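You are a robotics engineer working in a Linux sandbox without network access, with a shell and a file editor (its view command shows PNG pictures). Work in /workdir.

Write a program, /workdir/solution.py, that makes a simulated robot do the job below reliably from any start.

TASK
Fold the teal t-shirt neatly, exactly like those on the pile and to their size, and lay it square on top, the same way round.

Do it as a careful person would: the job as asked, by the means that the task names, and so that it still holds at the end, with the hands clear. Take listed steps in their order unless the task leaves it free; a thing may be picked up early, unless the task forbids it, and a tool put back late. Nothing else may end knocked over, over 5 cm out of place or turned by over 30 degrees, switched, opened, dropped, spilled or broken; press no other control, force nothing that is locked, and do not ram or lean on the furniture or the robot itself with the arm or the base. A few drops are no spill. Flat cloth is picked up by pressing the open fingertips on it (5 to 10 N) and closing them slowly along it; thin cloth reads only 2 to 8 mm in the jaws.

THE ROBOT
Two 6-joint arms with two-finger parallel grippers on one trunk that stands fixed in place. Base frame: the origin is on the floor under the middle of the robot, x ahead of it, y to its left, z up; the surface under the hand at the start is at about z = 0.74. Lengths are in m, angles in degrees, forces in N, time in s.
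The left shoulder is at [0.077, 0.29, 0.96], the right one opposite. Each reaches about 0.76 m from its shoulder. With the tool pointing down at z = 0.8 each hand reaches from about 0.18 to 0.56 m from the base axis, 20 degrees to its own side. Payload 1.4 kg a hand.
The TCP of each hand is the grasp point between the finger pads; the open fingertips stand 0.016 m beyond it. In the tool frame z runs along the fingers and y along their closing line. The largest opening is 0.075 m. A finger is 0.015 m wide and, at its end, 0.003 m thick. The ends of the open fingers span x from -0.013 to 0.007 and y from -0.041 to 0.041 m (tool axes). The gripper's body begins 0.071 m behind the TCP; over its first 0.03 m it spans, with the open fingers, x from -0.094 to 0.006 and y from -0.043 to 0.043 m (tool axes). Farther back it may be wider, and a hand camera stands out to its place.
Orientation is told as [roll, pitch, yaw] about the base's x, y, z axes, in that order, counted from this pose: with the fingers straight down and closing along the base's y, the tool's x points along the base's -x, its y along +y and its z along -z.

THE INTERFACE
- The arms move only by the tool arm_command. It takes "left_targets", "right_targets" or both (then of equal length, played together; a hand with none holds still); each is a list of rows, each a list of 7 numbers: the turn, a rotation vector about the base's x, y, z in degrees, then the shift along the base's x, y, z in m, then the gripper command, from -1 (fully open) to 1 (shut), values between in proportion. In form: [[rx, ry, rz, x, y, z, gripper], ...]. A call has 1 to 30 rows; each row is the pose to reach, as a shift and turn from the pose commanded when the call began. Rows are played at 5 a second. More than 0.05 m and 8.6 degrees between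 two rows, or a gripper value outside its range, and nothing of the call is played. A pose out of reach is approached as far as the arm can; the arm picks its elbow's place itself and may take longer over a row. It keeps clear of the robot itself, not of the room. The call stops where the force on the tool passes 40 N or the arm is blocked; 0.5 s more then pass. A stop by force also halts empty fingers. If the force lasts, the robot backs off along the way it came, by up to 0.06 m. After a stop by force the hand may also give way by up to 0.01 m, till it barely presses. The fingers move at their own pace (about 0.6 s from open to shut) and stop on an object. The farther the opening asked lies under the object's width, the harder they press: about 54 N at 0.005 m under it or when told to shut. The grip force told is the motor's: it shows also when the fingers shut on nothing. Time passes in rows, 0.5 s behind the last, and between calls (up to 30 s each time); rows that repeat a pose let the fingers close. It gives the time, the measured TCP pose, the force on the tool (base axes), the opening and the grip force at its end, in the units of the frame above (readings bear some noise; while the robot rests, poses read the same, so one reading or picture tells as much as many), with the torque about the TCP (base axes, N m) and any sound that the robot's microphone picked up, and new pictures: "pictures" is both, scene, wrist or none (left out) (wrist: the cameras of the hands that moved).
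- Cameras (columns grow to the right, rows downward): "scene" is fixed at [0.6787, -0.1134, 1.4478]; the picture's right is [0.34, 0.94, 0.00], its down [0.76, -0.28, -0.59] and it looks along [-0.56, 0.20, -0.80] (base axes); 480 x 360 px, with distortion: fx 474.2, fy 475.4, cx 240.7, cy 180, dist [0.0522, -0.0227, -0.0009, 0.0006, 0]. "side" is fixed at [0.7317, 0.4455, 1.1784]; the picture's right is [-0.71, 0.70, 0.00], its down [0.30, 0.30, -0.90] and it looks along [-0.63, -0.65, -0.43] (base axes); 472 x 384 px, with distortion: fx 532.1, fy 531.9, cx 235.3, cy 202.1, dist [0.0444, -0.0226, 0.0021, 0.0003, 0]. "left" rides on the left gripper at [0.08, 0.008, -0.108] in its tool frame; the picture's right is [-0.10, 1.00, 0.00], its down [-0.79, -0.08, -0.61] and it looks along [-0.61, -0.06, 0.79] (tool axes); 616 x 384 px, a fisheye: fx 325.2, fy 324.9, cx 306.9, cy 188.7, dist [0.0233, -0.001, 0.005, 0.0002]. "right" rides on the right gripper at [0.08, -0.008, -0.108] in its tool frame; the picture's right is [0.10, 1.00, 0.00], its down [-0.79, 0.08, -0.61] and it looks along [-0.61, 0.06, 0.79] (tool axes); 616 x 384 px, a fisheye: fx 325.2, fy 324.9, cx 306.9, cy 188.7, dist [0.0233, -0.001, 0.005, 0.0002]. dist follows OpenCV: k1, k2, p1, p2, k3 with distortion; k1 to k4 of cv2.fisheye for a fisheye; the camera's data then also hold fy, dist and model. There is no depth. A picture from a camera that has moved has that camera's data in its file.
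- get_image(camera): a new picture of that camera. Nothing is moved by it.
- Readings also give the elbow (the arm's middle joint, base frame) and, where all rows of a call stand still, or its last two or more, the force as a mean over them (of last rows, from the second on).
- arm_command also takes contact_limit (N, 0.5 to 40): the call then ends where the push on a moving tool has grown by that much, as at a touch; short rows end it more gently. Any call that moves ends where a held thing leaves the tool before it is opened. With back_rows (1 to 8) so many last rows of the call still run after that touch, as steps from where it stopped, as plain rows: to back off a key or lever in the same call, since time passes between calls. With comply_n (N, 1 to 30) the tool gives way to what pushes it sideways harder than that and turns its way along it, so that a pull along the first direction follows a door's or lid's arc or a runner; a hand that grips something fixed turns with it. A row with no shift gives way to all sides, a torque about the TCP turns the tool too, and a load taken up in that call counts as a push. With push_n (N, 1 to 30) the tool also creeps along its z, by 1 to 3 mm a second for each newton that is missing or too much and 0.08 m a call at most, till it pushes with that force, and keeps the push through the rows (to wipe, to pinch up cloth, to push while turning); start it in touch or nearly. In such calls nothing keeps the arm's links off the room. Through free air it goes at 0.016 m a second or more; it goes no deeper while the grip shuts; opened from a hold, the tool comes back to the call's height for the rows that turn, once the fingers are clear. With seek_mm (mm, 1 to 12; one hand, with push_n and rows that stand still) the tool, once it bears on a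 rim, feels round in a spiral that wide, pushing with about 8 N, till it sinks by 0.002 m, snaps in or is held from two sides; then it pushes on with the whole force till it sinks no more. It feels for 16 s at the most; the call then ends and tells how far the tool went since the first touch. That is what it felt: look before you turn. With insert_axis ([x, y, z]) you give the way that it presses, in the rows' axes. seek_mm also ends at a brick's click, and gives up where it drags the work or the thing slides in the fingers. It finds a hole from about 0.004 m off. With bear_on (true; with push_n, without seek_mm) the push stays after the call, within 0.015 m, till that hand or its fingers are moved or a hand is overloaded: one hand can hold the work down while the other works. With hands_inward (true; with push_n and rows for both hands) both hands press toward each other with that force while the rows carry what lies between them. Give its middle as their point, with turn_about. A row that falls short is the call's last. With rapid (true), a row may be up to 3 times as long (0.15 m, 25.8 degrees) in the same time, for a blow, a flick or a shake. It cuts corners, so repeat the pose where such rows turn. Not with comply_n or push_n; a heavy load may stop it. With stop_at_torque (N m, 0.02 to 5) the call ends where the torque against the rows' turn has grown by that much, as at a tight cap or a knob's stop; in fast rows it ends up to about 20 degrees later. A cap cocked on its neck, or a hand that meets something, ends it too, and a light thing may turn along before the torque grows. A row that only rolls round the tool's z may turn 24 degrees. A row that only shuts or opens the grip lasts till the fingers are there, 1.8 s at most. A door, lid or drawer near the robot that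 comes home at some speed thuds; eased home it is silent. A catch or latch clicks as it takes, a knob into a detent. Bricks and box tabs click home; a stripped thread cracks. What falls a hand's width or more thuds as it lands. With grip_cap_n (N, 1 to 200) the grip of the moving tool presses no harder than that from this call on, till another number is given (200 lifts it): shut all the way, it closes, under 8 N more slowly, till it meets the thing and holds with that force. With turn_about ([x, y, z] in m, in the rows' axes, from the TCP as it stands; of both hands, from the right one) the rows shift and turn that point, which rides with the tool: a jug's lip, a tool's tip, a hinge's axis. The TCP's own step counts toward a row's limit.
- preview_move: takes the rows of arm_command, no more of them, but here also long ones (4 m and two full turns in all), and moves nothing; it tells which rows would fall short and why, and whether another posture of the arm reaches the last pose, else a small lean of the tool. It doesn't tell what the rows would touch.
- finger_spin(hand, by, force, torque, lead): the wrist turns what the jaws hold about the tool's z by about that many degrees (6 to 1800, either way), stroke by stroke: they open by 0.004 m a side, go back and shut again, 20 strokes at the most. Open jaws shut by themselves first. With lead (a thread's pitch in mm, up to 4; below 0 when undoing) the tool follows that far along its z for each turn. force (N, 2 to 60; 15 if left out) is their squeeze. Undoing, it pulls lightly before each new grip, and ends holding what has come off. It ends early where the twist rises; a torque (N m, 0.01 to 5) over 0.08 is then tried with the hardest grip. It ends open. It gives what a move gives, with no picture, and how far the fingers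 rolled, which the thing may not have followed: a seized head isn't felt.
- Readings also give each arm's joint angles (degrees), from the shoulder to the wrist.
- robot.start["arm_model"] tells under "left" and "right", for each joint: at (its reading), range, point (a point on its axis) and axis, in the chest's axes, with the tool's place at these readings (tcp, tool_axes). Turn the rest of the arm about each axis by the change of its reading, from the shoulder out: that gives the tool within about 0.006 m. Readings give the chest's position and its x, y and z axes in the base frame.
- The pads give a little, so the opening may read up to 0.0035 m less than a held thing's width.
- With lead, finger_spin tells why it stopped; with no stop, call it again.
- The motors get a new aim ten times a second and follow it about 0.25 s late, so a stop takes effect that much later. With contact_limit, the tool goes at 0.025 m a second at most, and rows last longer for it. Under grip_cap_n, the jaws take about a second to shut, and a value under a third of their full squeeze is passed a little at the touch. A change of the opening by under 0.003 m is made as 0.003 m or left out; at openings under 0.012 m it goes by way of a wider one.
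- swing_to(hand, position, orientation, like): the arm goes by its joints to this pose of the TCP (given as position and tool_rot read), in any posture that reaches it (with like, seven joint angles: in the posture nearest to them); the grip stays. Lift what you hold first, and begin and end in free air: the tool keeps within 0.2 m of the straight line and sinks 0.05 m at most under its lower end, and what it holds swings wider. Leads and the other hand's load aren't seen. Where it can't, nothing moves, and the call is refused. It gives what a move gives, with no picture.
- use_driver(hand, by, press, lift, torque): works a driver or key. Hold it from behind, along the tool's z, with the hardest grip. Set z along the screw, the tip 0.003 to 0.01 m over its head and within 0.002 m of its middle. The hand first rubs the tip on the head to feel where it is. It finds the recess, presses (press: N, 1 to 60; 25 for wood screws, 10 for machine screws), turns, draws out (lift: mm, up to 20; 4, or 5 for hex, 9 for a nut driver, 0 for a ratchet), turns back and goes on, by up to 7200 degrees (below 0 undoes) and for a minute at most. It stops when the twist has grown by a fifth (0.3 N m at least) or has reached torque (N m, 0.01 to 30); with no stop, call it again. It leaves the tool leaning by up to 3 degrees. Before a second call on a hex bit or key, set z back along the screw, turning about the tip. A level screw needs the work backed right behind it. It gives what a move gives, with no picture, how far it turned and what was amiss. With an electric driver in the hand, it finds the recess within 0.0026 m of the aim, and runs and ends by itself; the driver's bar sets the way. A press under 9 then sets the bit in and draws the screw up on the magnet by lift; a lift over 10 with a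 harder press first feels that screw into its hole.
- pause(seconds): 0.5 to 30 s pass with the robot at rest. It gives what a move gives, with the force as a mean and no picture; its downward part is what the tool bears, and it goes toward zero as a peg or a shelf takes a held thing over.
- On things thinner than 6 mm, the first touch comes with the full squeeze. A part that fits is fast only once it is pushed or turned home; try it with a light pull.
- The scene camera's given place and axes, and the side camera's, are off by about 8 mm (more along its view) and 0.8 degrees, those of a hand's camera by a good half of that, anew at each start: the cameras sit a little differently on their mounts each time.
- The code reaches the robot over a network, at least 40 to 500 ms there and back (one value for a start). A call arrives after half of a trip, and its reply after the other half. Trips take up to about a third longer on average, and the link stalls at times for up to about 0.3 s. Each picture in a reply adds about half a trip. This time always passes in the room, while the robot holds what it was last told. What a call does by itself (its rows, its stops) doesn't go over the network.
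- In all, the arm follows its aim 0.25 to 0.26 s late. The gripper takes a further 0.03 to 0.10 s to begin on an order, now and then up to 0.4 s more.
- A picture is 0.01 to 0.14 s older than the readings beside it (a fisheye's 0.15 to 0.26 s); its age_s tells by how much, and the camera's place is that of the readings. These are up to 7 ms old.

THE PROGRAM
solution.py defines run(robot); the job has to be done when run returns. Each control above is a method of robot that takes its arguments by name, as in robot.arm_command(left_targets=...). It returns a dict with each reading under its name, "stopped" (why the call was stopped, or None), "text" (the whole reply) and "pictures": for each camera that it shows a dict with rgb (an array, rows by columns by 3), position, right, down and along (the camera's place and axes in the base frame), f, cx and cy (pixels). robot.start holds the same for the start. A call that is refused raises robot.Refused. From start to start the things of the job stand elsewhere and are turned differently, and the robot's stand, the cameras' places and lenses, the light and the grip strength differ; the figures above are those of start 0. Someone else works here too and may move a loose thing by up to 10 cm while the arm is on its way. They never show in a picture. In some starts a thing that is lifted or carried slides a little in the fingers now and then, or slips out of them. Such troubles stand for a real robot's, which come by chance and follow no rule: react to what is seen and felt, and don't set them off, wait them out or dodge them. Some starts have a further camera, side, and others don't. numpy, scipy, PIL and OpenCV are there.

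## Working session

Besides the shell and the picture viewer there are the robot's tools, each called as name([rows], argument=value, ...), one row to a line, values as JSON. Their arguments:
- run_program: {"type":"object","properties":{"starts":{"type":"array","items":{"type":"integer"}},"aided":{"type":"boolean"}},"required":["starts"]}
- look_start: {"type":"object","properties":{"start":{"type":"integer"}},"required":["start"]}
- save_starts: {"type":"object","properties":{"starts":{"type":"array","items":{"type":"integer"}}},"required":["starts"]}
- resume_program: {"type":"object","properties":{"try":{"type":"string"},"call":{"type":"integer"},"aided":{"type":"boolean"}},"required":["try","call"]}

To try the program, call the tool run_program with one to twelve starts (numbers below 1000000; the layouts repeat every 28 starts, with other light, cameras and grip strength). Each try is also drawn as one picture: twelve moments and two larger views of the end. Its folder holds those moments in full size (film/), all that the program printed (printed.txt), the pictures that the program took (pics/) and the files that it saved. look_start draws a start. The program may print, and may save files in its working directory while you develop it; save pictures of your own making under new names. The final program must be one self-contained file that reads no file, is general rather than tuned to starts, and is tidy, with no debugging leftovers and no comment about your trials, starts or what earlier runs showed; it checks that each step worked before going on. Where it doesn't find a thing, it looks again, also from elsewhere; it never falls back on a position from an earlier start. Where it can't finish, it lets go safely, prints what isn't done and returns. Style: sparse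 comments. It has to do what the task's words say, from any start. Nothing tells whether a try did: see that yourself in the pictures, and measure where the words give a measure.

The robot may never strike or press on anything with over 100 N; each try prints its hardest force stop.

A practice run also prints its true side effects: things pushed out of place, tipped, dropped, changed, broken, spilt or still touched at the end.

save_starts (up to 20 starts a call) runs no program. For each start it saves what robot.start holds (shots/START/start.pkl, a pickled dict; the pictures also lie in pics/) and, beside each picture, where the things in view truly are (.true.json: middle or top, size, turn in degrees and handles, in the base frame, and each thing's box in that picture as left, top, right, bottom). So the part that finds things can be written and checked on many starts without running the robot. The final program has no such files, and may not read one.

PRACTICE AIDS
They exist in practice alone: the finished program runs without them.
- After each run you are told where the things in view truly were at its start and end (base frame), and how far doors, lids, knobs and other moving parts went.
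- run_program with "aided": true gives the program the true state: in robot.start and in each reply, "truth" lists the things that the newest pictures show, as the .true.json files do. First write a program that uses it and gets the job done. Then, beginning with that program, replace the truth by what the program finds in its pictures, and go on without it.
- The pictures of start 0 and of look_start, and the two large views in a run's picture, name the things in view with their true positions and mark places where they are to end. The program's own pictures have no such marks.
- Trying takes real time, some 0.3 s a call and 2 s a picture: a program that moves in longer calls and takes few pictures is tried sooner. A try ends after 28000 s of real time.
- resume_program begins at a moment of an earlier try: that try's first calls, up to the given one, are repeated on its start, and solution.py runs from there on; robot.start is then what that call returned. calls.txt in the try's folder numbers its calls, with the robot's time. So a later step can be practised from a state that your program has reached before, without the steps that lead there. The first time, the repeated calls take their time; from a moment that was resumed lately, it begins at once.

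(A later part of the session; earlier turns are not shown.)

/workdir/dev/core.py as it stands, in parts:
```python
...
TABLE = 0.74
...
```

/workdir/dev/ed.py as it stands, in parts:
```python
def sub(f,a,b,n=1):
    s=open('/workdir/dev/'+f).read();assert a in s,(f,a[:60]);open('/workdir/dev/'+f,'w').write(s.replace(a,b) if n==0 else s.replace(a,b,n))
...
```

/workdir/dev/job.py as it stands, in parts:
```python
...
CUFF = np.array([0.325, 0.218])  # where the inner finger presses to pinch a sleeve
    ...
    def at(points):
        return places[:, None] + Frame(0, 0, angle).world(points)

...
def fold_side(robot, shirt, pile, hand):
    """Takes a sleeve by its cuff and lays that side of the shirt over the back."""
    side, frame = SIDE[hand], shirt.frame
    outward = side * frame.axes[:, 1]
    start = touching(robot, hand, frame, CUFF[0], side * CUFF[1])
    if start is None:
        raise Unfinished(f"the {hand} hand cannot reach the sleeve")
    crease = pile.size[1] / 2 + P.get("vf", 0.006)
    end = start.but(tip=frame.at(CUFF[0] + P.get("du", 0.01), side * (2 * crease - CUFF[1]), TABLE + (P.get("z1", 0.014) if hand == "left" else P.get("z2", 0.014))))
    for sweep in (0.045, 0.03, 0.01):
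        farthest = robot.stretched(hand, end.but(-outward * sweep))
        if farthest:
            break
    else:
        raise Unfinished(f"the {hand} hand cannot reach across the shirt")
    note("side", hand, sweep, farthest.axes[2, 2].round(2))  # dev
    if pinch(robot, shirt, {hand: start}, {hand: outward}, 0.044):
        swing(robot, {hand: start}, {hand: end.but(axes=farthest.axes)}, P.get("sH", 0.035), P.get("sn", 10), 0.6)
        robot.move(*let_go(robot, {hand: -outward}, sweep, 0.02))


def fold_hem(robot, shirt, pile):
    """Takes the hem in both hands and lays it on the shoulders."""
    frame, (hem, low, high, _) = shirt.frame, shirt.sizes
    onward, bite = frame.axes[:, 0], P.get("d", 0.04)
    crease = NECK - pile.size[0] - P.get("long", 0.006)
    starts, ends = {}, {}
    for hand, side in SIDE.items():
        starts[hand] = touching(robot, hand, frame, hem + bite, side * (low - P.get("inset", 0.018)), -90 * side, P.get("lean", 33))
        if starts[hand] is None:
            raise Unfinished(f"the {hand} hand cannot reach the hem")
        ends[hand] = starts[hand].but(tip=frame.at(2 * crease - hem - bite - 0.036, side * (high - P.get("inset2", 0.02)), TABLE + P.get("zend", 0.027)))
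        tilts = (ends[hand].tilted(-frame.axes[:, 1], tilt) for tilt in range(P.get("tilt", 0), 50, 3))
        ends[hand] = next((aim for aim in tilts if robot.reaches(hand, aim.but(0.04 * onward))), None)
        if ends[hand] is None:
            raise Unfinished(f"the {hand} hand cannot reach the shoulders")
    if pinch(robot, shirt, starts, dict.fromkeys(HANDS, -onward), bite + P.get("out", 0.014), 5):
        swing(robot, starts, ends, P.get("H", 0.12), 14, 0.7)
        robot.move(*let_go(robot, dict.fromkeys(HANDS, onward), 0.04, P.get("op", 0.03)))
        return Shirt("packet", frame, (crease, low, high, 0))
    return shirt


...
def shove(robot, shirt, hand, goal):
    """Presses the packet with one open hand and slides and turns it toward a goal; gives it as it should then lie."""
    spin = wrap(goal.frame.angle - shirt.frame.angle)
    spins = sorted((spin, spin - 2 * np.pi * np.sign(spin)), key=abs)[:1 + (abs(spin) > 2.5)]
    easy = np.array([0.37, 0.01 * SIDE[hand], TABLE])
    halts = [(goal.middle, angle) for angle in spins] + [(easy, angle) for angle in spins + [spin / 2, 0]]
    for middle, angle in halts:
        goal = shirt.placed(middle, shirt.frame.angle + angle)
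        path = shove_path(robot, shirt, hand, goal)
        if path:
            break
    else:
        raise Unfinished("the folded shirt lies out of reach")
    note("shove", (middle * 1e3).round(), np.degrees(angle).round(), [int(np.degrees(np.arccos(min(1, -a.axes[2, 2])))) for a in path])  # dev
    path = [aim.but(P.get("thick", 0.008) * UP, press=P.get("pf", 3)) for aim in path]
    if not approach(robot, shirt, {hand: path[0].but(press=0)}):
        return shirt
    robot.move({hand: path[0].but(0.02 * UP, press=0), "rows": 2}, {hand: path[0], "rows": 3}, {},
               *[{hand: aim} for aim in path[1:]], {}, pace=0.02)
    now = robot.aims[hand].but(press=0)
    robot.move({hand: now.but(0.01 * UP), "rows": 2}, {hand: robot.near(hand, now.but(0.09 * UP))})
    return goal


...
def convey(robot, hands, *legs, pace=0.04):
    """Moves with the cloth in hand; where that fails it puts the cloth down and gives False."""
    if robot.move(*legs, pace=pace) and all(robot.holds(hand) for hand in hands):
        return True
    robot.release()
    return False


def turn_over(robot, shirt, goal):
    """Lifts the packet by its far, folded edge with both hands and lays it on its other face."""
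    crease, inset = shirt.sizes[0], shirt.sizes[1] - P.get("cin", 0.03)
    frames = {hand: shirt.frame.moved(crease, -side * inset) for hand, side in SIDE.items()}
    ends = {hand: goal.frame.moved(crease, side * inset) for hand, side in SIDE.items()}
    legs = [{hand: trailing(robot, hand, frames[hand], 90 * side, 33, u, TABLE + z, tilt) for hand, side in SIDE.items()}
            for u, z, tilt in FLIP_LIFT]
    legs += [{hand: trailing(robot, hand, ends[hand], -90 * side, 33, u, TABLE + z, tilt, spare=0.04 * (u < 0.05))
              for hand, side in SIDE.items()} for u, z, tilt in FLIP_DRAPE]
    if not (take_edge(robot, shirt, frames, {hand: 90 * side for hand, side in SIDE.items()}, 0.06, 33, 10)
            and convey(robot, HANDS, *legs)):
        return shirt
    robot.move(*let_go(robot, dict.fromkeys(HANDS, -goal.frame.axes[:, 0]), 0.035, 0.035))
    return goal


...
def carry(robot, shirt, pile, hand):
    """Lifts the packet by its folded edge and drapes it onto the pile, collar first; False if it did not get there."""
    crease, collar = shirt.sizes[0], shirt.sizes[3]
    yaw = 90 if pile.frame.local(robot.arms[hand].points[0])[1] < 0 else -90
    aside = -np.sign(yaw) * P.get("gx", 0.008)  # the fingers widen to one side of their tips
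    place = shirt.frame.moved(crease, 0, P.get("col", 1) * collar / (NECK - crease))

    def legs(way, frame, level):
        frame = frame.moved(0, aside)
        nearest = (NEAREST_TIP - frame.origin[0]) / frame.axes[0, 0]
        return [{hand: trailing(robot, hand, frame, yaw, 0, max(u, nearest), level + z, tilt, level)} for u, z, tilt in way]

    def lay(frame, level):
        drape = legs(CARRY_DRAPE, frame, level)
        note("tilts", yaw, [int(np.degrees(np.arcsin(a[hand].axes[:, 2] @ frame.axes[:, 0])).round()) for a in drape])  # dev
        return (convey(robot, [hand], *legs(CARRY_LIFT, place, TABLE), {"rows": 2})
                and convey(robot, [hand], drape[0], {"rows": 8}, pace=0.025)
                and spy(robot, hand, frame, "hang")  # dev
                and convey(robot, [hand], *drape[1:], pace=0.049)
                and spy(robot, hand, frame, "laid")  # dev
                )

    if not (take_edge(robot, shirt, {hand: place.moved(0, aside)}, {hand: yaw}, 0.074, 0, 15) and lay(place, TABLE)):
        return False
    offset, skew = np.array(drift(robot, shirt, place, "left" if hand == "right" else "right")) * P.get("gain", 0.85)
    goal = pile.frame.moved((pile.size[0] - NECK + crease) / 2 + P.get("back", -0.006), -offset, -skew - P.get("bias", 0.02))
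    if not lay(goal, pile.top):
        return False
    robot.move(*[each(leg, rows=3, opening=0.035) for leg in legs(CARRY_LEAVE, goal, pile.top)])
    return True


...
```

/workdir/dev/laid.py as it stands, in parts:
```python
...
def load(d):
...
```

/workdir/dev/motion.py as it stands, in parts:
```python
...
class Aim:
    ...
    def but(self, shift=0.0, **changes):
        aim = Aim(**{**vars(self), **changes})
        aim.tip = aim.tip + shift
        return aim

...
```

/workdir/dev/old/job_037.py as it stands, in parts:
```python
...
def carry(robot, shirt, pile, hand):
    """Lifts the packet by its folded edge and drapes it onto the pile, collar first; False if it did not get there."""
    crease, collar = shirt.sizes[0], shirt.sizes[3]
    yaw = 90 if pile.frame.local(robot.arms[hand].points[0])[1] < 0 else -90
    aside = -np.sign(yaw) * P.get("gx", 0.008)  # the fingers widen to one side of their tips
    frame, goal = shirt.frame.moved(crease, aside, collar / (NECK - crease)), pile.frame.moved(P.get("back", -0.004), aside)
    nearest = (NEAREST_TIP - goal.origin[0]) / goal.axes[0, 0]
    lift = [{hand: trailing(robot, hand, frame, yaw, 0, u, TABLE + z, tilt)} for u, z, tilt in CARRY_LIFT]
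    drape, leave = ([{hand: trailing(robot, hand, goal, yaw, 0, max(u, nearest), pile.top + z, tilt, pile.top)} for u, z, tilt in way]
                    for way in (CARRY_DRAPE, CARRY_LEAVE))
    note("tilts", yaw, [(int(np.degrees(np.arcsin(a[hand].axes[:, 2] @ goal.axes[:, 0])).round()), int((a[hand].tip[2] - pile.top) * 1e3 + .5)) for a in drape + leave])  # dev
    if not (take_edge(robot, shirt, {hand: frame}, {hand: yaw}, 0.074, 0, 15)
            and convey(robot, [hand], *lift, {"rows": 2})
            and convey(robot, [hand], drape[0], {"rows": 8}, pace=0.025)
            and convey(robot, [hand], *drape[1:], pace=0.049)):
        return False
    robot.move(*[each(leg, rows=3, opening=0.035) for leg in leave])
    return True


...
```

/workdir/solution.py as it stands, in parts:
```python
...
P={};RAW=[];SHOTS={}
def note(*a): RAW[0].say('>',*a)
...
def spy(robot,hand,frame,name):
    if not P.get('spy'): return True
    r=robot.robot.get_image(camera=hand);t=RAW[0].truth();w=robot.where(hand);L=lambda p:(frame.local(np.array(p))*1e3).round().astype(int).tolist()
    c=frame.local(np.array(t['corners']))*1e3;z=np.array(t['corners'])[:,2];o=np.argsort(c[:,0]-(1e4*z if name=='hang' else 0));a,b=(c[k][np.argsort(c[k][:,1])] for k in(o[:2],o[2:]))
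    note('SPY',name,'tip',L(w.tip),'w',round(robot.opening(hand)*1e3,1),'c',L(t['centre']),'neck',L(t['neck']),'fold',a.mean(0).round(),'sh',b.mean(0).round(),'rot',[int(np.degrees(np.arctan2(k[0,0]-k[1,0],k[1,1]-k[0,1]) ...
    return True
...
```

```bash
cd /workdir/dev && cat motion.py pile.py
```

```text
# ---------------------------------------------------------------- motion

class Aim:
    """Where the middle between the fingertips is to be, with the opening and the downward press."""

    # Balls round the camera and the gripper's corners: place from the fingertips, radius.
    BULGES = np.array([[.08, 0, -.124, .035]] + [[x, y, -.087, .012] for x in (-.094, .006) for y in (-.043, .043)])

    WRIST = np.array([[0, 0, -back, .045] for back in (.05, .08, .12, .16, .2)])
    STAND = np.array([0.17, 0.86])  # x and z of the front edge of the robot's own stand

    def __init__(self, tip, axes, opening=FULL_OPENING, press=0.0):
        self.tip, self.axes, self.opening, self.press = np.asarray(tip, float), axes, opening, press

    @property
    def tcp(self):
        return self.tip - TIP * self.axes[:, 2]

    @property
    def underside(self):
        return self.tip[2] + (self.BULGES[:, :3] @ self.axes[2] - self.BULGES[:, 3]).min()

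    @property
    def clears_stand(self):
        balls = np.vstack([self.BULGES, self.WRIST])
        beyond = np.maximum((self.tip + balls[:, :3] @ self.axes.T)[:, ::2] - self.STAND, 0)
        return (np.linalg.norm(beyond, axis=1) > balls[:, 3]).all()

    def but(self, shift=0.0, **changes):
        aim = Aim(**{**vars(self), **changes})
        aim.tip = aim.tip + shift
        return aim

    def tilted(self, axis, degrees):
        return self.but(axes=turn(np.radians(degrees) * axis) @ self.axes)

    def rows_to(self, other, pace):
        return max(np.linalg.norm(other.tcp - self.tcp) / pace,
                   np.degrees(np.linalg.norm(turn_vector(other.axes @ self.axes.T))) / max(7.5, 150 * pace) + abs(other.press - self.press) / 3.5)

    def toward(self, other, t):
        axes = turn(t * turn_vector(other.axes @ self.axes.T)) @ self.axes
        return Aim(self.tip + t * (other.tip - self.tip), axes,
                   self.opening + t * (other.opening - self.opening), self.press + t * (other.press - self.press))


class Robot:
    """Moves the hands to true poses and keeps track of what they were last told."""

    LEEWAY = sorted(((lean, spin) for lean in range(0, 67, 3) for spin in range(-45, 46, 15)),
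                    key=lambda pair: pair[0] + abs(pair[1]))

    def __init__(self, robot):
        self.robot, self.reply = robot, robot.start
        self.arms = {hand: Arm(robot.start, hand) for hand in HANDS}
        self.told = {hand: arm.joints(robot.start) for hand, arm in self.arms.items()}
        self.aims = {hand: self.pose(hand, self.told[hand]) for hand in HANDS}

    def pose(self, hand, q, opening=FULL_OPENING):
        position, axes = self.arms[hand].true_pose(q)
        return Aim(position + TIP * axes[:, 2], axes, opening)

    def where(self, hand):
        return self.pose(hand, self.arms[hand].joints(self.reply), self.opening(hand))

    def opening(self, hand):
        return self.reply[hand + "_gripper_width"]

    def holds(self, hand):
        return self.opening(hand) > 0.001

    def refresh(self, hand, q=None):
        """Renews the hand's aim from joint angles that stand for its command."""
        self.told[hand] = self.told[hand] if q is None else q
        self.aims[hand] = self.pose(hand, self.told[hand], self.aims[hand].opening)

    def reaches(self, hand, aim, floor=TABLE):
        return aim.underside > floor and self.arms[hand].reaches(aim.tcp, aim.axes)

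    def stretched(self, hand, aim, floor=TABLE):
        """The aim, leaned away from the shoulder and spun no more than it takes to reach it; None if in vain."""
        hinge = np.cross(aim.tip - self.arms[hand].points[0], UP)
        for lean, spin in self.LEEWAY:
            trial = aim.tilted(aim.axes[:, 2], spin).tilted(hinge / np.linalg.norm(hinge), lean)
            if self.reaches(hand, trial, floor):
                return trial
        return None

    def near(self, hand, aim):
        """A pose in free air that the hand reaches, as like the aim as can be."""
        rest = resting(hand).but(opening=aim.opening)
        return next(filter(None, (self.stretched(hand, aim.toward(rest, t)) for t in (0, 0.15, 0.3, 0.6))), rest)

    def steps(self, legs, pace):
        """Cuts legs, each {hand: aim} with an optional least number of rows, into rows of {hand: (joint angles, aim)}."""
        hands = [hand for hand in HANDS if any(hand in leg for leg in legs)]
        rows = [{hand: (self.told[hand], self.aims[hand]) for hand in hands}]
        for leg in legs:
            ends = {hand: (aim, leg.get(hand, aim)) for hand, (_, aim) in rows[-1].items()}
            count = int(np.ceil(max(leg.get("rows", 1), *(a.rows_to(b, pace) for a, b in ends.values()))))
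            for i in range(1, count + 1):
                rows.append({})
                for hand, (start, goal) in ends.items():
                    arm, aim = self.arms[hand], start.toward(goal, i / count)
                    q, miss, _ = arm.solve(aim.tcp, aim.axes, rows[-2][hand][0])
                    rows[-1][hand] = q - aim.press * arm.forward(q)[2][2] / JOINT_STIFFNESS, aim
                    if i == count and miss > 0.02:
                        raise Unfinished(f"the {hand} hand cannot reach {goal.tip.round(2)}")
        return rows

    def targets(self, rows):
        targets = {}
        for hand in rows[0]:
            origin, axes, _ = self.arms[hand].forward(self.told[hand])
            targets[hand + "_targets"] = lines = []
            for q, aim in (row[hand] for row in rows):
                position, facing, _ = self.arms[hand].forward(q)
                grip = np.clip(1 - 2 * aim.opening / FULL_OPENING, -1, 1)
                lines.append([*np.degrees(turn_vector(facing @ axes.T)).tolist(), *(position - origin).tolist(), float(grip)])
        return targets

    def play(self, rows, **options):
        """Plays the rows after the first, splitting any that are too long; False if the robot stopped or fell short."""
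        queue, rows = rows[:0:-1], rows[:1]
        while queue:
            last, row = rows[-1], queue[-1]
            if all(self.arms[hand].one_row(last[hand][0], row[hand][0]) for hand in row):
                rows.append(queue.pop())
            else:
                queue.append({h: ((last[h][0] + row[h][0]) / 2, last[h][1].toward(row[h][1], 0.5)) for h in row})
        for part in np.array_split(rows[1:], (len(rows) + 28) // 30):
            self.reply = self.robot.arm_command(**self.targets(part), **options)
            failed = self.reply["stopped"] or "out of reach" in self.reply["text"]
            for hand in part[-1]:
                self.told[hand], self.aims[hand] = part[-1][hand]
                if failed:
                    self.refresh(hand, self.arms[hand].joints(self.reply))
            if failed:
                return False
        return True

    def move(self, *legs, pace=0.04, **options):
        return self.play(self.steps(legs, pace), **options)

    def travel(self, aims):
        """Brings hands to their aims and any other that is open to rest; a hand in the other's way goes first."""
        first = min(HANDS, key=lambda hand: (hand in aims, SIDE[hand] * self.aims[hand].tip[1]))
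        if first not in aims and self.aims[first].opening > 0.01 and np.linalg.norm(self.aims[first].tip - resting(first).tip) > 0.04:
            self.fly({first: resting(first)})
        elif first in aims and SIDE[first] * self.aims[first].tip[1] < 0.03:
            self.fly({first: aims[first]})
        return self.fly(aims)

    def fly(self, aims):
        """Goes through free air by the joints, never below the straight way."""
        rows = [{hand: (self.told[hand], self.aims[hand]) for hand in aims}]
        goals = {hand: self.arms[hand].solve(aim.tcp, aim.axes)[0] for hand, aim in aims.items()}
        count = int(np.ceil(max(2, *(self.aims[hand].rows_to(aim, 0.04) for hand, aim in aims.items()),
                                *(np.abs(q - self.told[hand]).max() / 0.14 for hand, q in goals.items()))))
        for t in np.arange(1, count + 1) / count:
            rows.append({})
            for hand, aim in aims.items():
                q = self.told[hand] + t * (goals[hand] - self.told[hand])
                pose = self.pose(hand, q, aim.opening)
                pose.tip[2] = max(pose.tip[2], self.aims[hand].toward(aim, t).tip[2])
                rows[-1][hand] = self.arms[hand].solve(pose.tcp, pose.axes, q)[0], pose
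        return self.play(rows)

    def views(self, *hands):
        """Lets the hands come to rest in free air and gives their pictures."""
        self.move({**{hand: self.aims[hand] for hand in hands}, "rows": 2}, pictures="wrist")
        for hand in hands:
            if np.linalg.norm(self.where(hand).tip - self.aims[hand].tip) > 0.012:
                self.refresh(hand, self.arms[hand].joints(self.reply))
        return [View(self.reply, self.arms[hand]) for hand in hands]

    def release(self):
        """Lowers whatever the hands hold till it touches down, then opens and lifts them."""
        shut = {hand: aim.but(press=0) for hand, aim in self.aims.items() if aim.opening < 0.01}
        if any(self.holds(hand) for hand in shut):
            self.move({hand: self.near(hand, aim.but(min(TABLE + 0.04 - aim.tip[2], 0) * UP)) for hand, aim in shut.items()}, contact_limit=12)
        low = {hand: aim.but(opening=FULL_OPENING, press=0) for hand, aim in self.aims.items() if hand in shut or aim.tip[2] < TABLE + 0.07}
        if low:
            self.move({**low, "rows": 3}, {hand: self.near(hand, aim.but(0.1 * UP)) for hand, aim in low.items()})

    def look(self, aims):
        self.travel({hand: self.near(hand, aim) for hand, aim in aims.items()})
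        return self.views(*aims)


def resting(hand):
    return Aim([0.32, SIDE[hand] * 0.3, 0.97], TOOL_DOWN)


# ---------------------------------------------------------------- the pile and the table

class Pile:
    """The pile's top shirt: a frame at the middle of its lower fold that points to the collar, its size and height."""

    def __init__(self, frame, size, top, views):
        self.frame, self.size, self.top = frame, size, top
        self.ink = ink_map(views, frame, size, top, -0.005)
        self.middle = frame.at(size[0] / 2, 0, top)
        self.outline = frame.world(box(*size))

    def shadow(self, views):
        """The outline of the table's part that the pile hides from these views."""
        corners = [self.outline] + [v.position[:2] + (self.outline - v.position[:2]) * (v.position[2] - TABLE)
                                    / max(v.position[2] - self.top, 0.05) for v in views]
        return cv2.convexHull(np.vstack(corners).astype(np.float32), clockwise=True)[:, 0].astype(float)

    def find_print(self, views, z):
        """How like the pile's print that on a level over it is, up to 1, and the frame that it gives."""
        found = []
        for angle in np.radians(np.arange(-24, 25, 2)):
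            frame = self.frame.moved(self.size[0] / 2, 0, angle).moved(-self.size[0] / 2, 0)
            scores = cv2.matchTemplate(ink_map(views, frame, self.size, z, 0.055), self.ink, cv2.TM_CCOEFF_NORMED)
            shift = np.array(np.unravel_index(scores.argmax(), scores.shape)) * 0.002 - 0.06
            found.append((scores.max(), frame.moved(*shift)))
        return max(found, key=lambda pair: pair[0])


def side_of(point):
    return "left" if point[1] > 0 else "right"


def print_on(view, points):
    """Where white print shows among points on teal cloth."""
    red, cloth = view.sample(view.rgb[..., 0], points), view.sample(view.teal, points) > 0.5
    if not cloth.any():
        return cloth
    return (red > 2 * np.median(red[cloth]) + 15) & (view.sample(view.warmth, points) < 0.7 * view.wood_warmth)


def ink_map(views, frame, size, z, margin):
    grid = frame.grid(np.arange(-margin, size[0] + margin, 0.002), np.arange(-size[1] / 2 - margin, size[1] / 2 + margin, 0.002), z)
    return cv2.GaussianBlur(np.mean([print_on(view, grid) for view in views], 0).astype(np.float32), (0, 0), 1.5)


def views_over(robot, middle, hand=None):
    """Two views down on a place, from either side of it."""
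    hand = hand or side_of(middle)
    out = middle - robot.arms[hand].points[0]
    frame = Frame(*middle[:2], np.arctan2(out[1], out[0]))
    return [robot.look({hand: Aim(frame.at(0, s * 0.02, middle[2] + 0.19), frame.tool(-90 * s, -8))})[0]
            for s in (SIDE[hand], -SIDE[hand])]


def level_of(views, middle):
    """The height at which two views of a place agree best."""
    span = np.arange(-0.07, 0.07, 0.002)

    def likeness(z):
        a, b = (v.sample(v.grey, Frame(*middle[:2], 0).grid(span, span, z)) for v in views)
        both = (a > 0) & (b > 0)
        return np.corrcoef(a[both], b[both])[0, 1] if both.mean() > 0.2 else -1

    return max(np.arange(TABLE + 0.01, TABLE + 0.16, 0.002), key=likeness)


def measure_pile(views, middle, shirt):
    """The pile from two views down on it; None if it does not show."""
    top = level_of(views, middle)
    frame, score = Cover(views, top - 0.01, shirt).find(box(*FOLDED), np.arange(-90, 90, 4))
    fit = fit_shape(rims(views, top - 0.006), box, frame, FOLDED, (0.003, 0.003), top_only=True)
    note("pile", score, top, fit and fit[1])  # dev
    if score < 0.5 or fit is None:
        return None
    frame, size = fit
    u, v = np.arange(0.015, size[0] - 0.015, 0.002), np.arange(-0.07, 0.07, 0.002)
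    ink = sum(print_on(view, frame.grid(u, v, top)) for view in views).sum(1)
    if ink @ (u - size[0] / 2) > 0:  # the print lies below the collar, toward the fold
        frame = frame.moved(size[0], 0, np.pi)
    return Pile(frame, size, top, views)


def find_pile(robot, views, shirt):
    """Looks for the pile beside the shirt's outline, from farther out each time."""
    for y, yaw in ((0.36, 10), (0.5, 35), (0.2, 0)):
        views += robot.look({hand: Aim([0.28, SIDE[hand] * y, 1.0], orientation(0, 0, SIDE[hand] * yaw)) for hand in HANDS})
        frame, score = Cover(views, TABLE + 0.04, shirt).find(box(*FOLDED), np.arange(-90, 90, 10))
        middle = frame.at(FOLDED[0] / 2, 0, TABLE + 0.06)
        pile = score > 0.35 and measure_pile(views_over(robot, middle), middle, shirt)
        if pile:
            return pile
    raise Unfinished("the pile was not found")


class Table:
    """How far each place lies inside the table's top."""

    STEP = 0.005

    def __init__(self, views, shirt):
        grid, votes = table_grid(self.STEP, TABLE), 0
        for view in views:
            warm = view.warmth > 0.6 * view.wood_warmth
            kind = np.where(view.teal, 1, np.where(warm, 1, -1) * (view.grey > 70))
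            votes = votes + view.sample(kind, grid) / np.linalg.norm(grid - view.position, axis=2) ** 3
        top = cv2.morphologyEx(np.uint8((votes > 0) | covered(grid, shirt)), cv2.MORPH_CLOSE, np.ones((5, 5), np.uint8))
        self.corner, self.depths = grid[0, 0, :2], self.STEP * cv2.distanceTransform(top, cv2.DIST_L2, 3)

    def depth(self, points):
        cells = np.clip(np.round((points - self.corner) / self.STEP).astype(int), 0, np.array(self.depths.shape) - 1)
        return self.depths[cells[..., 0], cells[..., 1]]
```

```bash
cd /workdir/dev && cat survey.py devlog.py hooks.py mk.py b.sh score.py wid.py sheets.py
```

```text
# ---------------------------------------------------------------- finding the shirt

# Hand poses for the calibration: x, y on the hand's side, z, lean, twist.
SURVEY = [(.27, .14, .98, 0, 0), (.30, .11, .86, 0, 10), (.40, .27, .90, 0, 0), (.53, .24, .90, 25, 0), (.27, .20, .90, 18, -15)]


def facing(hand, target, x, y, z, lean, twist):
    """A pose on the hand's own side from which its camera faces a point."""
    tip = np.array([x, SIDE[hand] * y, z])
    out = tip - [0.06, SIDE[hand] * 0.3, z]
    bearing = np.arctan2(out[1], out[0])
    heading = np.arctan2(*(target[:2] - tip[:2])[::-1]) + SIDE[hand] * np.radians(twist)
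    heading = bearing + np.clip(wrap(heading - bearing), -1.9, 1.9)
    return Aim(tip, turn(heading * UP) @ TOOL_DOWN).tilted(np.cross(out, UP) / np.linalg.norm(out), lean)


def survey(robot):
    """Finds the flat shirt and calibrates both arms on its outline; gives its frame and the views."""
    views = [View(robot.reply, arm) for arm in robot.arms.values()]
    for y in (0.14, 0.3, 0.2, None):
        shirt, score = Cover(views, CLOTH).find(PATTERN, np.arange(-180, 180, 6))
        if score > 0.5:
            for pose in SURVEY:
                views += robot.look({hand: facing(hand, shirt.at(0.2, 0), *pose) for hand in HANDS})
            shirt = calibrate(robot.arms, views, shirt)
            for hand in HANDS:
                robot.refresh(hand)
            if shirt:
                return shirt, views
        if y:
            views = robot.look({hand: Aim([0.28, SIDE[hand] * y, 1.0], TOOL_DOWN) for hand in HANDS})
    raise Unfinished("no flat teal t-shirt was found")


def flat():
    return PATTERN


def one_side(low, high):
    return np.vstack([[0, low], [SHOULDER, high], PATTERN[7:]])


def both_sides(start, low, high, collar):
    return np.vstack([[start, low], [SHOULDER, high], PATTERN[7:12] + [0, collar], [SHOULDER, -high], [start, -low]])


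# The stages of the fold: outline, its sizes and their slack, the height of the rim.
STAGES = {"flat": (flat, (), (), CLOTH),
          "one side": (one_side, (.093, .093), (.005, .005), CLOTH + .002),
          "strip": (both_sides, (0, .093, .093, 0), (.003, .005, .005, .003), CLOTH + .006),
          "packet": (both_sides, (.22, .09, .09, 0), (.005, .004, .003, .002), CLOTH + .014)}


class Shirt:
    """The shirt as it lies: its stage, the frame of its flat pattern and its outline in that frame."""

    def __init__(self, stage, frame, sizes=()):
        self.stage, self.frame, self.sizes = stage, frame, sizes
        self.shape, self.level = STAGES[stage][0](*sizes), STAGES[stage][3]
        self.outline = frame.world(self.shape)
        self.centre = (self.shape[0, 0] + NECK) / 2
        self.middle = frame.at(self.centre, 0)

    def placed(self, middle, angle):
        return Shirt(self.stage, Frame(*middle[:2], angle).moved(-self.centre, 0), self.sizes)

    def still_there(self, views):
        """False if bare table shows where the shirt should lie."""
        cover = Cover(views, CLOTH)
        bare = (cover.cloth[covered(cover.grid, self.outline, -0.015)] < -0.5).sum() * cover.STEP ** 2
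        note("still", round(bare * 1e4, 1))  # dev
        return bare < 0.001

    def face_up(self, views):
        grid = self.frame.grid(self.centre + np.arange(-0.07, 0.07, 0.002), np.arange(-0.06, 0.06, 0.002), TABLE + 0.025)
        ink = max(print_on(view, grid).mean() for view in views)
        note("ink", round(ink, 3))  # dev
        return ink > 0.03


def recognise(views, pile, angle):
    """The stage that fits the views best, and the area that does not fit it."""
    hidden, found = pile.shadow(views), []
    for stage, (outline, sizes, slack, level) in STAGES.items():
        cover = Cover(views, level, hidden)
        frame, score = cover.find(outline(*sizes), np.degrees(angle) + np.arange(-40, 41, 4))
        fit = score > 0.3 and fit_shape(rims(views, level, hidden), outline, frame, sizes, slack, level - CLOTH)
        if fit:
            shirt = Shirt(stage, *fit)
            found.append((shirt, cover.misfit(shirt.outline)))
    note("stages", [(s.stage, round(m * 1e4)) for s, m in found])  # dev
    return min(found, key=lambda pair: pair[1], default=(None, np.inf))


def overview(robot, point):
    frame = Frame(*point[:2], 0)
    return robot.look({hand: Aim(frame.at(0, side * 0.19, 0.97), frame.tool(-80 * side)) for hand, side in SIDE.items()})


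def locate(robot, pile, expected):
    """Looks at the shirt where it should be, then again over where it is."""
    for ahead in (-0.03, -0.03, -0.12, 0.06, -0.03):
        close = expected.stage == "packet" and ahead == -0.03
        views = views_over(robot, expected.middle + 0.03 * UP) if close else overview(robot, expected.middle + [ahead, 0, 0])
        shirt, misfit = recognise(views, pile, expected.frame.angle)
        if shirt and misfit < 0.006 and np.linalg.norm(shirt.middle - expected.middle) < 0.13 and (close or shirt.stage != "packet"):
            picture(views, shirt, expected.frame)  # dev
            shirt.turned = shirt.stage == "packet" and shirt.face_up(views)
            return shirt
        expected = shirt or expected
    raise Unfinished("the shirt does not lie as any stage of the fold should")


import time as _time, pickle as _pickle
class Logged:
    def __init__(s,robot):
        s.r=robot;s.start=robot.start;s.Refused=robot.Refused;s.log=[('start',{},robot.start)];s.f=open('trace.txt','w');s.n=0
    def say(s,*a): print(*a,file=s.f,flush=True)
    def __getattr__(s,name):
        def call(**kw):
            t=_time.time();r=getattr(s.r,name)(**kw);s.n+=1;s.log.append((name,kw,r))
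            line='#%d %s t=%s wall %.0f %s'%(s.n,name,r.get('t'),_time.time()-t,r.get('stopped') or '')
            for h in HANDS:
                if h+'_targets' in kw and name=='arm_command':
                    line+=' | %s n%d %s F%s w%.1f g%.0f'%(h[0],len(kw[h+'_targets']),np.round(r[h+'_position'],3).tolist(),np.round(r[h+'_contact_force']).astype(int).tolist(),r[h+'_gripper_width']*1e3,r[h+'_grip_force'])
            for l in r['text'].split('\n'):
                k=l.split(':')[0]
                if not any(k.endswith(x) for x in ('position','tool_rot','force','torque','width','angles','elbow','axes','z of')) and k!='t': line+='\n      ! '+l[:250]
            s.say(line);return r
        return call
    def truth(s):
        for _,_,r in s.log[::-1]:
            for t in r.get('truth') or []:
                if t['name']=='teal t-shirt': return t
    def save(s): _pickle.dump(s.log,open('log.pkl','wb'))
def layout(robot):
    c=[t for t in robot.start['truth'] if t['name']=='teal t-shirt'][0]['centre'][:2]
    L=[[0.448,0.027],[0.503,0.077],[0.555,0.153],[0.432,0.071],[0.507,0.106],[0.485,0.113],[0.513,-0.094],[0.464,0.094],[0.537,0.097],[0.464,0.131],[0.484,0.074],[0.457,0.138],[0.48,-0.055],[0.474,0.005],[0.477,-0.042],[0.476,0.078],[0.574,0.123],[0.448,0.002],[0.487,0.001],[0.486,-0.007],[0.458,0.11],[0.516,0.046],[0.519,0.052],[0.537,0.06],[0.49,0.125],[0.423,-0.094],[0.44,0.122],[0.494,-0.035]]
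    return int(np.linalg.norm(np.array(L)-c,axis=1).argmin())

def topview(views,frame,name,z=CLOTH,lines=(),half=0.28,top=0.5,low=-0.06):
    u,v=np.meshgrid(np.arange(top,low,-0.001),np.arange(half,-half,-0.001),indexing='ij')
    P=np.dstack([frame.world(np.dstack([u,v])),np.full_like(u,z)]);ims=[]
    for w in views:
        im=w.sample(w.rgb,P).astype(np.uint8)[:,:,::-1].copy()
        for l in lines: cv2.polylines(im,[np.int32(np.c_[(half-np.array(l)[:,1])*1000,(top-np.array(l)[:,0])*1000])],True,(0,0,255),1)
        ims.append(im)
    cv2.imwrite(name+'.png',np.hstack(ims))
def tr(raw,frame,tag=''):
    t=raw.truth()
    if t: raw.say('TRUTH',tag,{k:((frame.local(np.array(v))*1000).round().astype(int).tolist() if k in('own_corners','neck') else v) for k,v in t.items() if k not in('name','corners','box')})
def run(raw):
    raw=Logged(raw);np.set_printoptions(suppress=True,linewidth=200,precision=4)
    try: experiment(raw)
    except Exception:
        import traceback;raw.say(traceback.format_exc());print(traceback.format_exc().strip().split("\n")[-1][-100:])
    finally: raw.save()

P={};RAW=[];SHOTS={}
def note(*a): RAW[0].say('>',*a)
def rect(view,frame,z,u0,u1,half,res=0.00125,lines=()):
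    g=frame.grid(np.arange(u1,u0,-res),np.arange(half,-half,-res),z);im=view.sample(view.rgb,g).astype(np.uint8)[:,:,::-1].copy()
    for l in lines: cv2.polylines(im,[np.int32(np.c_[half-l[:,1],u1-l[:,0]]/res)],True,(0,0,255),1)
    return im
def picture(views,shirt,frame):
    st=shirt.stage if shirt else 'none';f=shirt.frame if shirt else frame;z=shirt.level+0.004*(1+2*(st=='packet')) if shirt else CLOTH;L=[shirt.shape] if shirt else []
    u0,half={'packet':(0.16,0.14),'strip':(-0.04,0.14)}.get(st,(-0.04,0.3));res=0.001 if st=='packet' else 0.0016
    a,b=(rect(v,f,z,u0,0.47,half,res,L) for v in views);k=a.shape[1]//2;im=np.hstack([a[:,:k],b[:,k:]]) if st!='packet' else a
    if st=='packet': st=('up' if shirt.face_up(views) else 'packet')
    SHOTS[st+('+' if st in SHOTS else '')]=im;t=RAW[0].truth()
    if t and st in('strip','packet','up'): note('TRUE',st,t['top_z'],(f.local(np.array(t['own_corners']+[t['neck']]))*1e3).round().astype(int).tolist())
def eye(robot,h,p,target,lean):
    p=np.array(p);return robot.near(h,Aim(p,turn(np.arctan2(*(target-p)[1::-1])*UP)@orientation(0,-lean,0)))
def snapu(robot,h,name):
    r=robot.robot.get_image(camera=h);SHOTS[name]=r['pictures'][h]['rgb'][::-1,::-1,::-1][60:,128:488].copy()
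def spy(robot,hand,frame,name):
    if not P.get('spy'): return True
    r=robot.robot.get_image(camera=hand);t=RAW[0].truth();w=robot.where(hand);L=lambda p:(frame.local(np.array(p))*1e3).round().astype(int).tolist()
    c=frame.local(np.array(t['corners']))*1e3;z=np.array(t['corners'])[:,2];o=np.argsort(c[:,0]-(1e4*z if name=='hang' else 0));a,b=(c[k][np.argsort(c[k][:,1])] for k in(o[:2],o[2:]))
    note('SPY',name,'tip',L(w.tip),'w',round(robot.opening(hand)*1e3,1),'c',L(t['centre']),'neck',L(t['neck']),'fold',a.mean(0).round(),'sh',b.mean(0).round(),'rot',[int(np.degrees(np.arctan2(k[0,0]-k[1,0],k[1,1]-k[0,1])).round()) for k in(a,b)],'wid',[int(k[1,1]-k[0,1]) for k in(a,b)])
    return True
def ending(robot,pile,views):
    h=side_of(pile.middle)
    B=[box(*pile.size)];SHOTS['end']=np.hstack([rect(v,pile.frame,pile.top+0.02,-0.05,0.26,0.14,0.001,B) for v in views[:P.get('nv',1)]])
    m=pile.middle;robot.fly({h:robot.near(h,Aim([0.3,-0.5,1.05],TOOL_DOWN))})
    robot.fly({'left':eye(robot,'left',[m[0]+0.02,max(m[1]+0.24,-0.17),0.87],m,42)});snapu(robot,'left','side')
    t=RAW[0].truth()
    if t:
        p=max([t for _,_,r in RAW[0].log for t in r.get('truth') or [] if t['name'].startswith('folded')][::-1],key=lambda t:t['centre'][2])
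        f=Frame(*p['centre'][:2],np.radians(p['yaw']+90));L=lambda k:(f.local(np.array(t[k]))*1e3).round().astype(int).tolist()
        note('PILEF',pile.frame.origin[:2].tolist(),pile.frame.angle,pile.size.tolist(),pile.top);note('PILE err',(f.local(pile.middle)*1e3).round(),np.degrees(wrap(pile.frame.angle-f.angle)).round(1),(pile.size*1e3).round(),round(pile.top,3))
        note('TRUE end top',t['top_z'],'c',L('centre'),'neck',L('neck'),'cor',L('corners'),'own',L('own_corners'),t['lies_open'],'moved',(f.local(np.array(max([t for t in RAW[0].start['truth']+RAW[0].log[17][2].get('truth',[]) if t['name'].startswith('folded')],key=lambda t:t['centre'][2])['centre']))*-1e3).round())
def sheet():
    ims=[SHOTS[k] for k in P.get('show') or ('strip','packet','packet+','up','up+','ready','end','side') if k in SHOTS]
    if ims: cv2.imwrite('sheet.png',np.hstack([cv2.resize(i,(int(i.shape[1]*260/i.shape[0]),260),interpolation=cv2.INTER_AREA) for i in ims]))
def experiment(raw):
    RAW.append(raw);P.update(VARIANTS.get(None,{}));P.update(VARIANTS.get(number(raw),{}))
    robot=Robot(raw)
    try: fold_and_stack(robot)
    finally: sheet();_pickle.dump([(h,a.errors) for h,a in robot.arms.items()],open('errors.pkl','wb'))
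import sys,pickle,glob,os
keys={}
for f in glob.glob('/workdir/shots/*/start.pkl'):
    p=pickle.load(open(f,'rb'));keys[tuple(map(float,list(p['left_joint angles'][:4])+list(p['right_joint angles'][:4])))]=int(f.split('/')[-2])
src=''.join(open('/workdir/dev/'+n).read() for n in sys.argv[1:])
src+='\nKEYS=%r\ndef number(raw):\n    p=raw.start;k=np.array(list(p["left_joint angles"][:4])+list(p["right_joint angles"][:4]));return KEYS[min(KEYS,key=lambda c:np.abs(k-c).sum())]\n'%keys
open('/workdir/solution.py','w').write(src);compile(src,'s','exec');print(len(keys),'keys')
cd /workdir/dev; python3 mk.py core.py motion.py pile.py survey.py job.py devlog.py hooks.py var.py
import sys,re,glob,os,numpy as np,subprocess
Rs=sys.argv[1:] or [sorted(os.listdir("/workdir/runs"))[-1][:3]];A=[]
for R in Rs:
  for d in sorted(glob.glob(f'/workdir/runs/{R}_start*'),key=lambda d:int(d.split('start')[1])):
    T=open(d+'/trace.txt').read();m=re.search(r'TRUE end top (\S+) c (\[.*?\]) neck (\[.*?\]) cor (\[\[.*?\]\]) own (\[\[.*?\]\]) (\S+) moved (.*)',T);n=d.split('start')[1]
    ex=' '.join(sorted(set(re.findall(r'Unfinished: .*|\w+Error.*|! \w+ hand out.{0,0}|meet the [\w\' ]+|still [1-9]\d+',T))))[:90]
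    if not m: print(n,ex);continue
    c=np.array(eval(m[4]),float);o=np.argsort(c[:,0]);a,b=(c[k][np.argsort(c[k][:,1])] for k in(o[:2],o[2:]));own=np.array(eval(m[5]));nk=eval(m[3])
    ax=b.mean(0)-a.mean(0);hd=np.degrees(np.arctan2(ax[1],ax[0]));dr=re.findall(r'DRIFT \[\s*\S+\s+(\S+)\s*\] (\S+)',T);ck=re.search(r'CHECK (\S+) \S+ .* (\S+) (\S+)',T)
    row=[*nk,hd,float(ck[2]),a[1,1]-a[0,1],b[1,1]-b[0,1],c[:,1].max()-94.5,-c[:,1].min()-94.5,a[:,0].min(),own[:2,0].max()-nk[0],float(m[1])*1e3-802]
    A.append(row)
    if len(Rs)==1: print(n.rjust(4),'neck %3d %3d hd %3d pr %3d wid %3d %3d over %3d %3d fold %4d hem %3d th %2d'%tuple(np.round(row)),'dr',*[x for k in dr for x in k],'off',ck[3],'' if not re.search('[1-9]',m[7]) else m[7],ex)
A=np.array(A);F='%s neck %5.1f %4.1f hd %4.1f pr %4.1f wid %3d %3d over %3d %3d fold %4d hem %3d th %2d'
print(F%('mean',*A.mean(0)));print(F%('sd  ',*A.std(0)))
import pickle,glob,sys,re,os,numpy as np
Rs=sys.argv[1:] or [sorted(os.listdir("/workdir/runs"))[-1][:3]];A=[]
def W(t):
    c=np.array(t['corners'])[:,:2];ax=np.array(t['neck'][:2])-t['centre'][:2];ax/=np.linalg.norm(ax);o=np.argsort(c@ax)
    a,b=c[o[:2]],c[o[2:]];return [np.linalg.norm(a[0]-a[1])*1e3,np.linalg.norm(b[0]-b[1])*1e3,np.linalg.norm(a.mean(0)-b.mean(0))*1e3]
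for R in Rs:
 for d in sorted(glob.glob(f'/workdir/runs/{R}_start*'),key=lambda d:int(d.split('start')[1])):
    L=pickle.load(open(d+'/log.pkl','rb'));n=0;marks={}
    for l in open(d+'/trace.txt'):
        m=re.match(r'#(\d+)',l)
        if m: n=int(m[1])
        m=re.match(r'> (TRUE (packet|up|end)|DRIFT)',l)
        if m: marks[m[2] or 'reh']=n
    row=[]
    for k in('packet','up','reh','end'):
        t=next((t for _,_,r in L[marks.get(k,0)::-1] for t in r.get('truth') or [] if t['name']=='teal t-shirt'))
        row+=W(t) if k in marks else [np.nan]*3
    A.append(row)
    if len(Rs)==1: print(d.split('start')[1].rjust(4),' | '.join('%3.0f %3.0f %3.0f'%tuple(row[i:i+3]) for i in range(0,12,3)))
for f in(np.nanmean,np.nanstd): row=f(A,0);print(f.__name__[3:].rjust(4),' | '.join('%3.0f %3.0f %3.0f'%tuple(row[i:i+3]) for i in range(0,12,3)))
import sys,glob,os,re,cv2,numpy as np
R=sys.argv[2] if len(sys.argv)>2 else sorted(os.listdir("/workdir/runs"))[-1][:3];pat=sys.argv[1] if len(sys.argv)>1 else 'TRUE end|SHIRT (strip|packet)'
ds=sorted(glob.glob(f'/workdir/runs/{R}_start*'),key=lambda d:int(d.split('start')[1]));ims=[]
for d in ds:
    n=d.split('start')[1]
    if os.path.exists(d+'/trace.txt'):
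        for l in open(d+'/trace.txt'):
            if re.search(pat+r'|Error|>.Unfinished',l): print(n,l.strip()[:210])
    if os.path.exists(d+'/sheet.png'):
        im=cv2.imread(d+'/sheet.png');cv2.putText(im,n,(3,18),0,0.7,(0,0,255),2);ims.append(im)
w=max(i.shape[1] for i in ims);c=max(1,2200//w);ims=[np.pad(i,((0,2),(0,w-i.shape[1]),(0,0))) for i in ims]
while len(ims)%c: ims.append(ims[0]*0)
cv2.imwrite('/tmp/g.png',np.vstack([np.hstack(ims[i:i+c]) for i in range(0,len(ims),c)]))
```

```bash
cd /workdir/dev && cp job.py old/job_045.py && cat ed.py && ls ../runs/045_start15 ../runs/045_start15/film && cat ../runs/045_start15/printed.txt | head -20; grep -n "P.get" *.py | grep -v hooks | grep -v "^e[0-9]" | cut -c1-60 | wc -l; tail -5 ../runs/045_start15/calls.txt; tail -4 ../runs/045_start15/trace.txt; python3 - <<'E'
import pickle
L=pickle.load(open('/workdir/runs/045_start15/log.pkl','rb'))
for t in L[-1][2]['truth']: print(t)
E
```

```text
def sub(f,a,b,n=1):
    s=open('/workdir/dev/'+f).read();assert a in s,(f,a[:60]);open('/workdir/dev/'+f,'w').write(s.replace(a,b) if n==0 else s.replace(a,b,n))
def between(f,a,b,new):
    s=open('/workdir/dev/'+f).read();i=s.index(a);j=s.index(b,i+1) if b else len(s);open('/workdir/dev/'+f,'w').write(s[:i]+new+s[j:])
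../runs/045_start15:
calls.txt
errors.pkl
film
film.png
log.pkl
pics
printed.txt
sheet.png
solution.py
trace.txt

../runs/045_start15/film:
00_0s.png
01_18s.png
02_36s.png
03_56s.png
04_72s.png
05_92s.png
06_113s.png
07_135s.png
08_162s.png
09_200s.png
10_238s.png
11_270s.png
23
90 261.2 s arm_command
91 262.3 s arm_command
92 266.2 s arm_command
93 269.7 s arm_command
94 269.9 s get_image
> PILEF [0.2853713635257229, -0.35570415050053855] 0.06181272372907446 [0.20768514547364245, 0.18085216743637078] 0.794
> PILE err [-10.  -3.] 0.5 [208. 181.] 0.794
> TRUE end top 0.844 c [-4, 7] neck [101, 17] cor [[-98, -74], [104, -79], [79, 114], [-109, 67]] own [[95, 22], [99, -10], [38, 42], [61, -25]] 0.26 moved [-0. -0.]
> CHECK 0.93 0.04 [4. 4.] 4.0 0.015
{'name': 'teal t-shirt', 'centre': [0.395, -0.339, 0.82], 'corners': [[0.305, -0.425, 0.808], [0.507, -0.419, 0.822], [0.472, -0.228, 0.808], [0.287, -0.285, 0.807]], 'top_z': 0.844, 'own_corners': [[0.493, -0.319, 0.812], [0.498, -0.351, 0.809], [0.435, -0.302, 0.827], [0.461, -0.368, 0.815]], 'lies_open': 0.26, 'neck': [0.499, -0.324, 0.81]}
{'name': 'folded teal t-shirt', 'centre': [0.399, -0.346, 0.792], 'size': [0.189, 0.229, 0.021], 'yaw': -87.0, 'tilt': 0, 'foot_top_z': [0.782, 0.802]}
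{'name': 'folded teal t-shirt', 'centre': [0.412, -0.344, 0.771], 'size': [0.189, 0.229, 0.021], 'yaw': -86.0, 'tilt': 0, 'foot_top_z': [0.758, 0.783]}
{'name': 'folded teal t-shirt', 'centre': [0.406, -0.341, 0.75], 'size': [0.189, 0.229, 0.021], 'yaw': -88.0, 'tilt': 0, 'foot_top_z': [0.738, 0.762]}
```

```bash
cd /workdir/dev && cat > /tmp/e.py <<'E'
from ed import *
f='job.py'
sub(f,'''    crease = pile.size[1] / 2 + P.get("vf", 0.006)
    end = start.but(tip=frame.at(CUFF[0] + P.get("du", 0.01), side * (2 * crease - CUFF[1]), TABLE + (P.get("z1", 0.014) if hand == "left" else P.get("z2", 0.014))))
''','''    crease, height = pile.size[1] / 2 + 0.0055, 0.018 if shirt.stage == "flat" else 0.032
    end = start.but(tip=frame.at(CUFF[0] + 0.009, side * (2 * crease - CUFF[1]), TABLE + height))
''')
sub(f,'P.get("sH", 0.035), P.get("sn", 10)','0.035, 10')
sub(f,'P.get("d", 0.04)','0.04')
sub(f,'P.get("long", 0.006)','0.004')
sub(f,'P.get("inset", 0.018)','0.018')
sub(f,'P.get("lean", 33)','33')
sub(f,'P.get("inset2", 0.02)','0.02')
sub(f,'P.get("zend", 0.027)','0.027')
sub(f,'P.get("tilt", 0)','0')
sub(f,'P.get("out", 0.014)','0.014')
sub(f,'P.get("H", 0.12)','0.12')
sub(f,'P.get("op", 0.03)','0.03')
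sub(f,'P.get("thick", 0.008)','0.008')
sub(f,'P.get("pf", 3)','3')
sub(f,'P.get("cin", 0.03)','0.03')
sub(f,'P.get("gx", 0.008)','0.008')
sub(f,'P.get("col", 1) * ','')
sub(f,'P.get("gain", 0.85)','0.85')
sub(f,' + P.get("back", -0.006)',' - 0.006')
sub(f,'P.get("bias", 0.02)','0.016')
sub(f,'''                and spy(robot, hand, frame, "hang")  # dev
                and convey(robot, [hand], *drape[1:], pace=0.049)
                and spy(robot, hand, frame, "laid")  # dev
                )
''','''                and convey(robot, [hand], *drape[1:], pace=0.049))
''')
E
PYTHONPATH=. python3 /tmp/e.py; grep -n "P.get" job.py | cut -c1-100
cat > final.py <<'E'
import re,subprocess
src=''.join(open('/workdir/dev/'+n).read() for n in ('core.py','motion.py','pile.py','survey.py','job.py'))
src=''.join(l for l in src.splitlines(True) if not l.rstrip().endswith('# dev'))
assert 'P.get' not in src and 'note(' not in src
compile(src,'s','exec');open('/workdir/solution.py','w').write(src)
print(len(src.splitlines()),'lines; longest',max(map(len,src.splitlines())))
for n in re.findall(r'^\s*(?:def|class) (\w+)',src,re.M)+re.findall(r'^\s*([A-Z_]+) =',src,re.M):
    if len(re.findall(r'\b'+n+r'\b',src))<2: print('unused',n)
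E
python3 final.py; python3 -m pyflakes ../solution.py 2>&1 | head; awk 'length>120' ../solution.py | wc -l
```

```text
303:    SHOTS["reh"] = np.hstack([rect(v, frame, shirt.level + .01, -0.04, 0.27, 0.14, 0.001, [frame
362:        if shirt.stage == P.get("stop"):  # dev
1199 lines; longest 146
unused run
python3.13: No module named pyflakes
29
```

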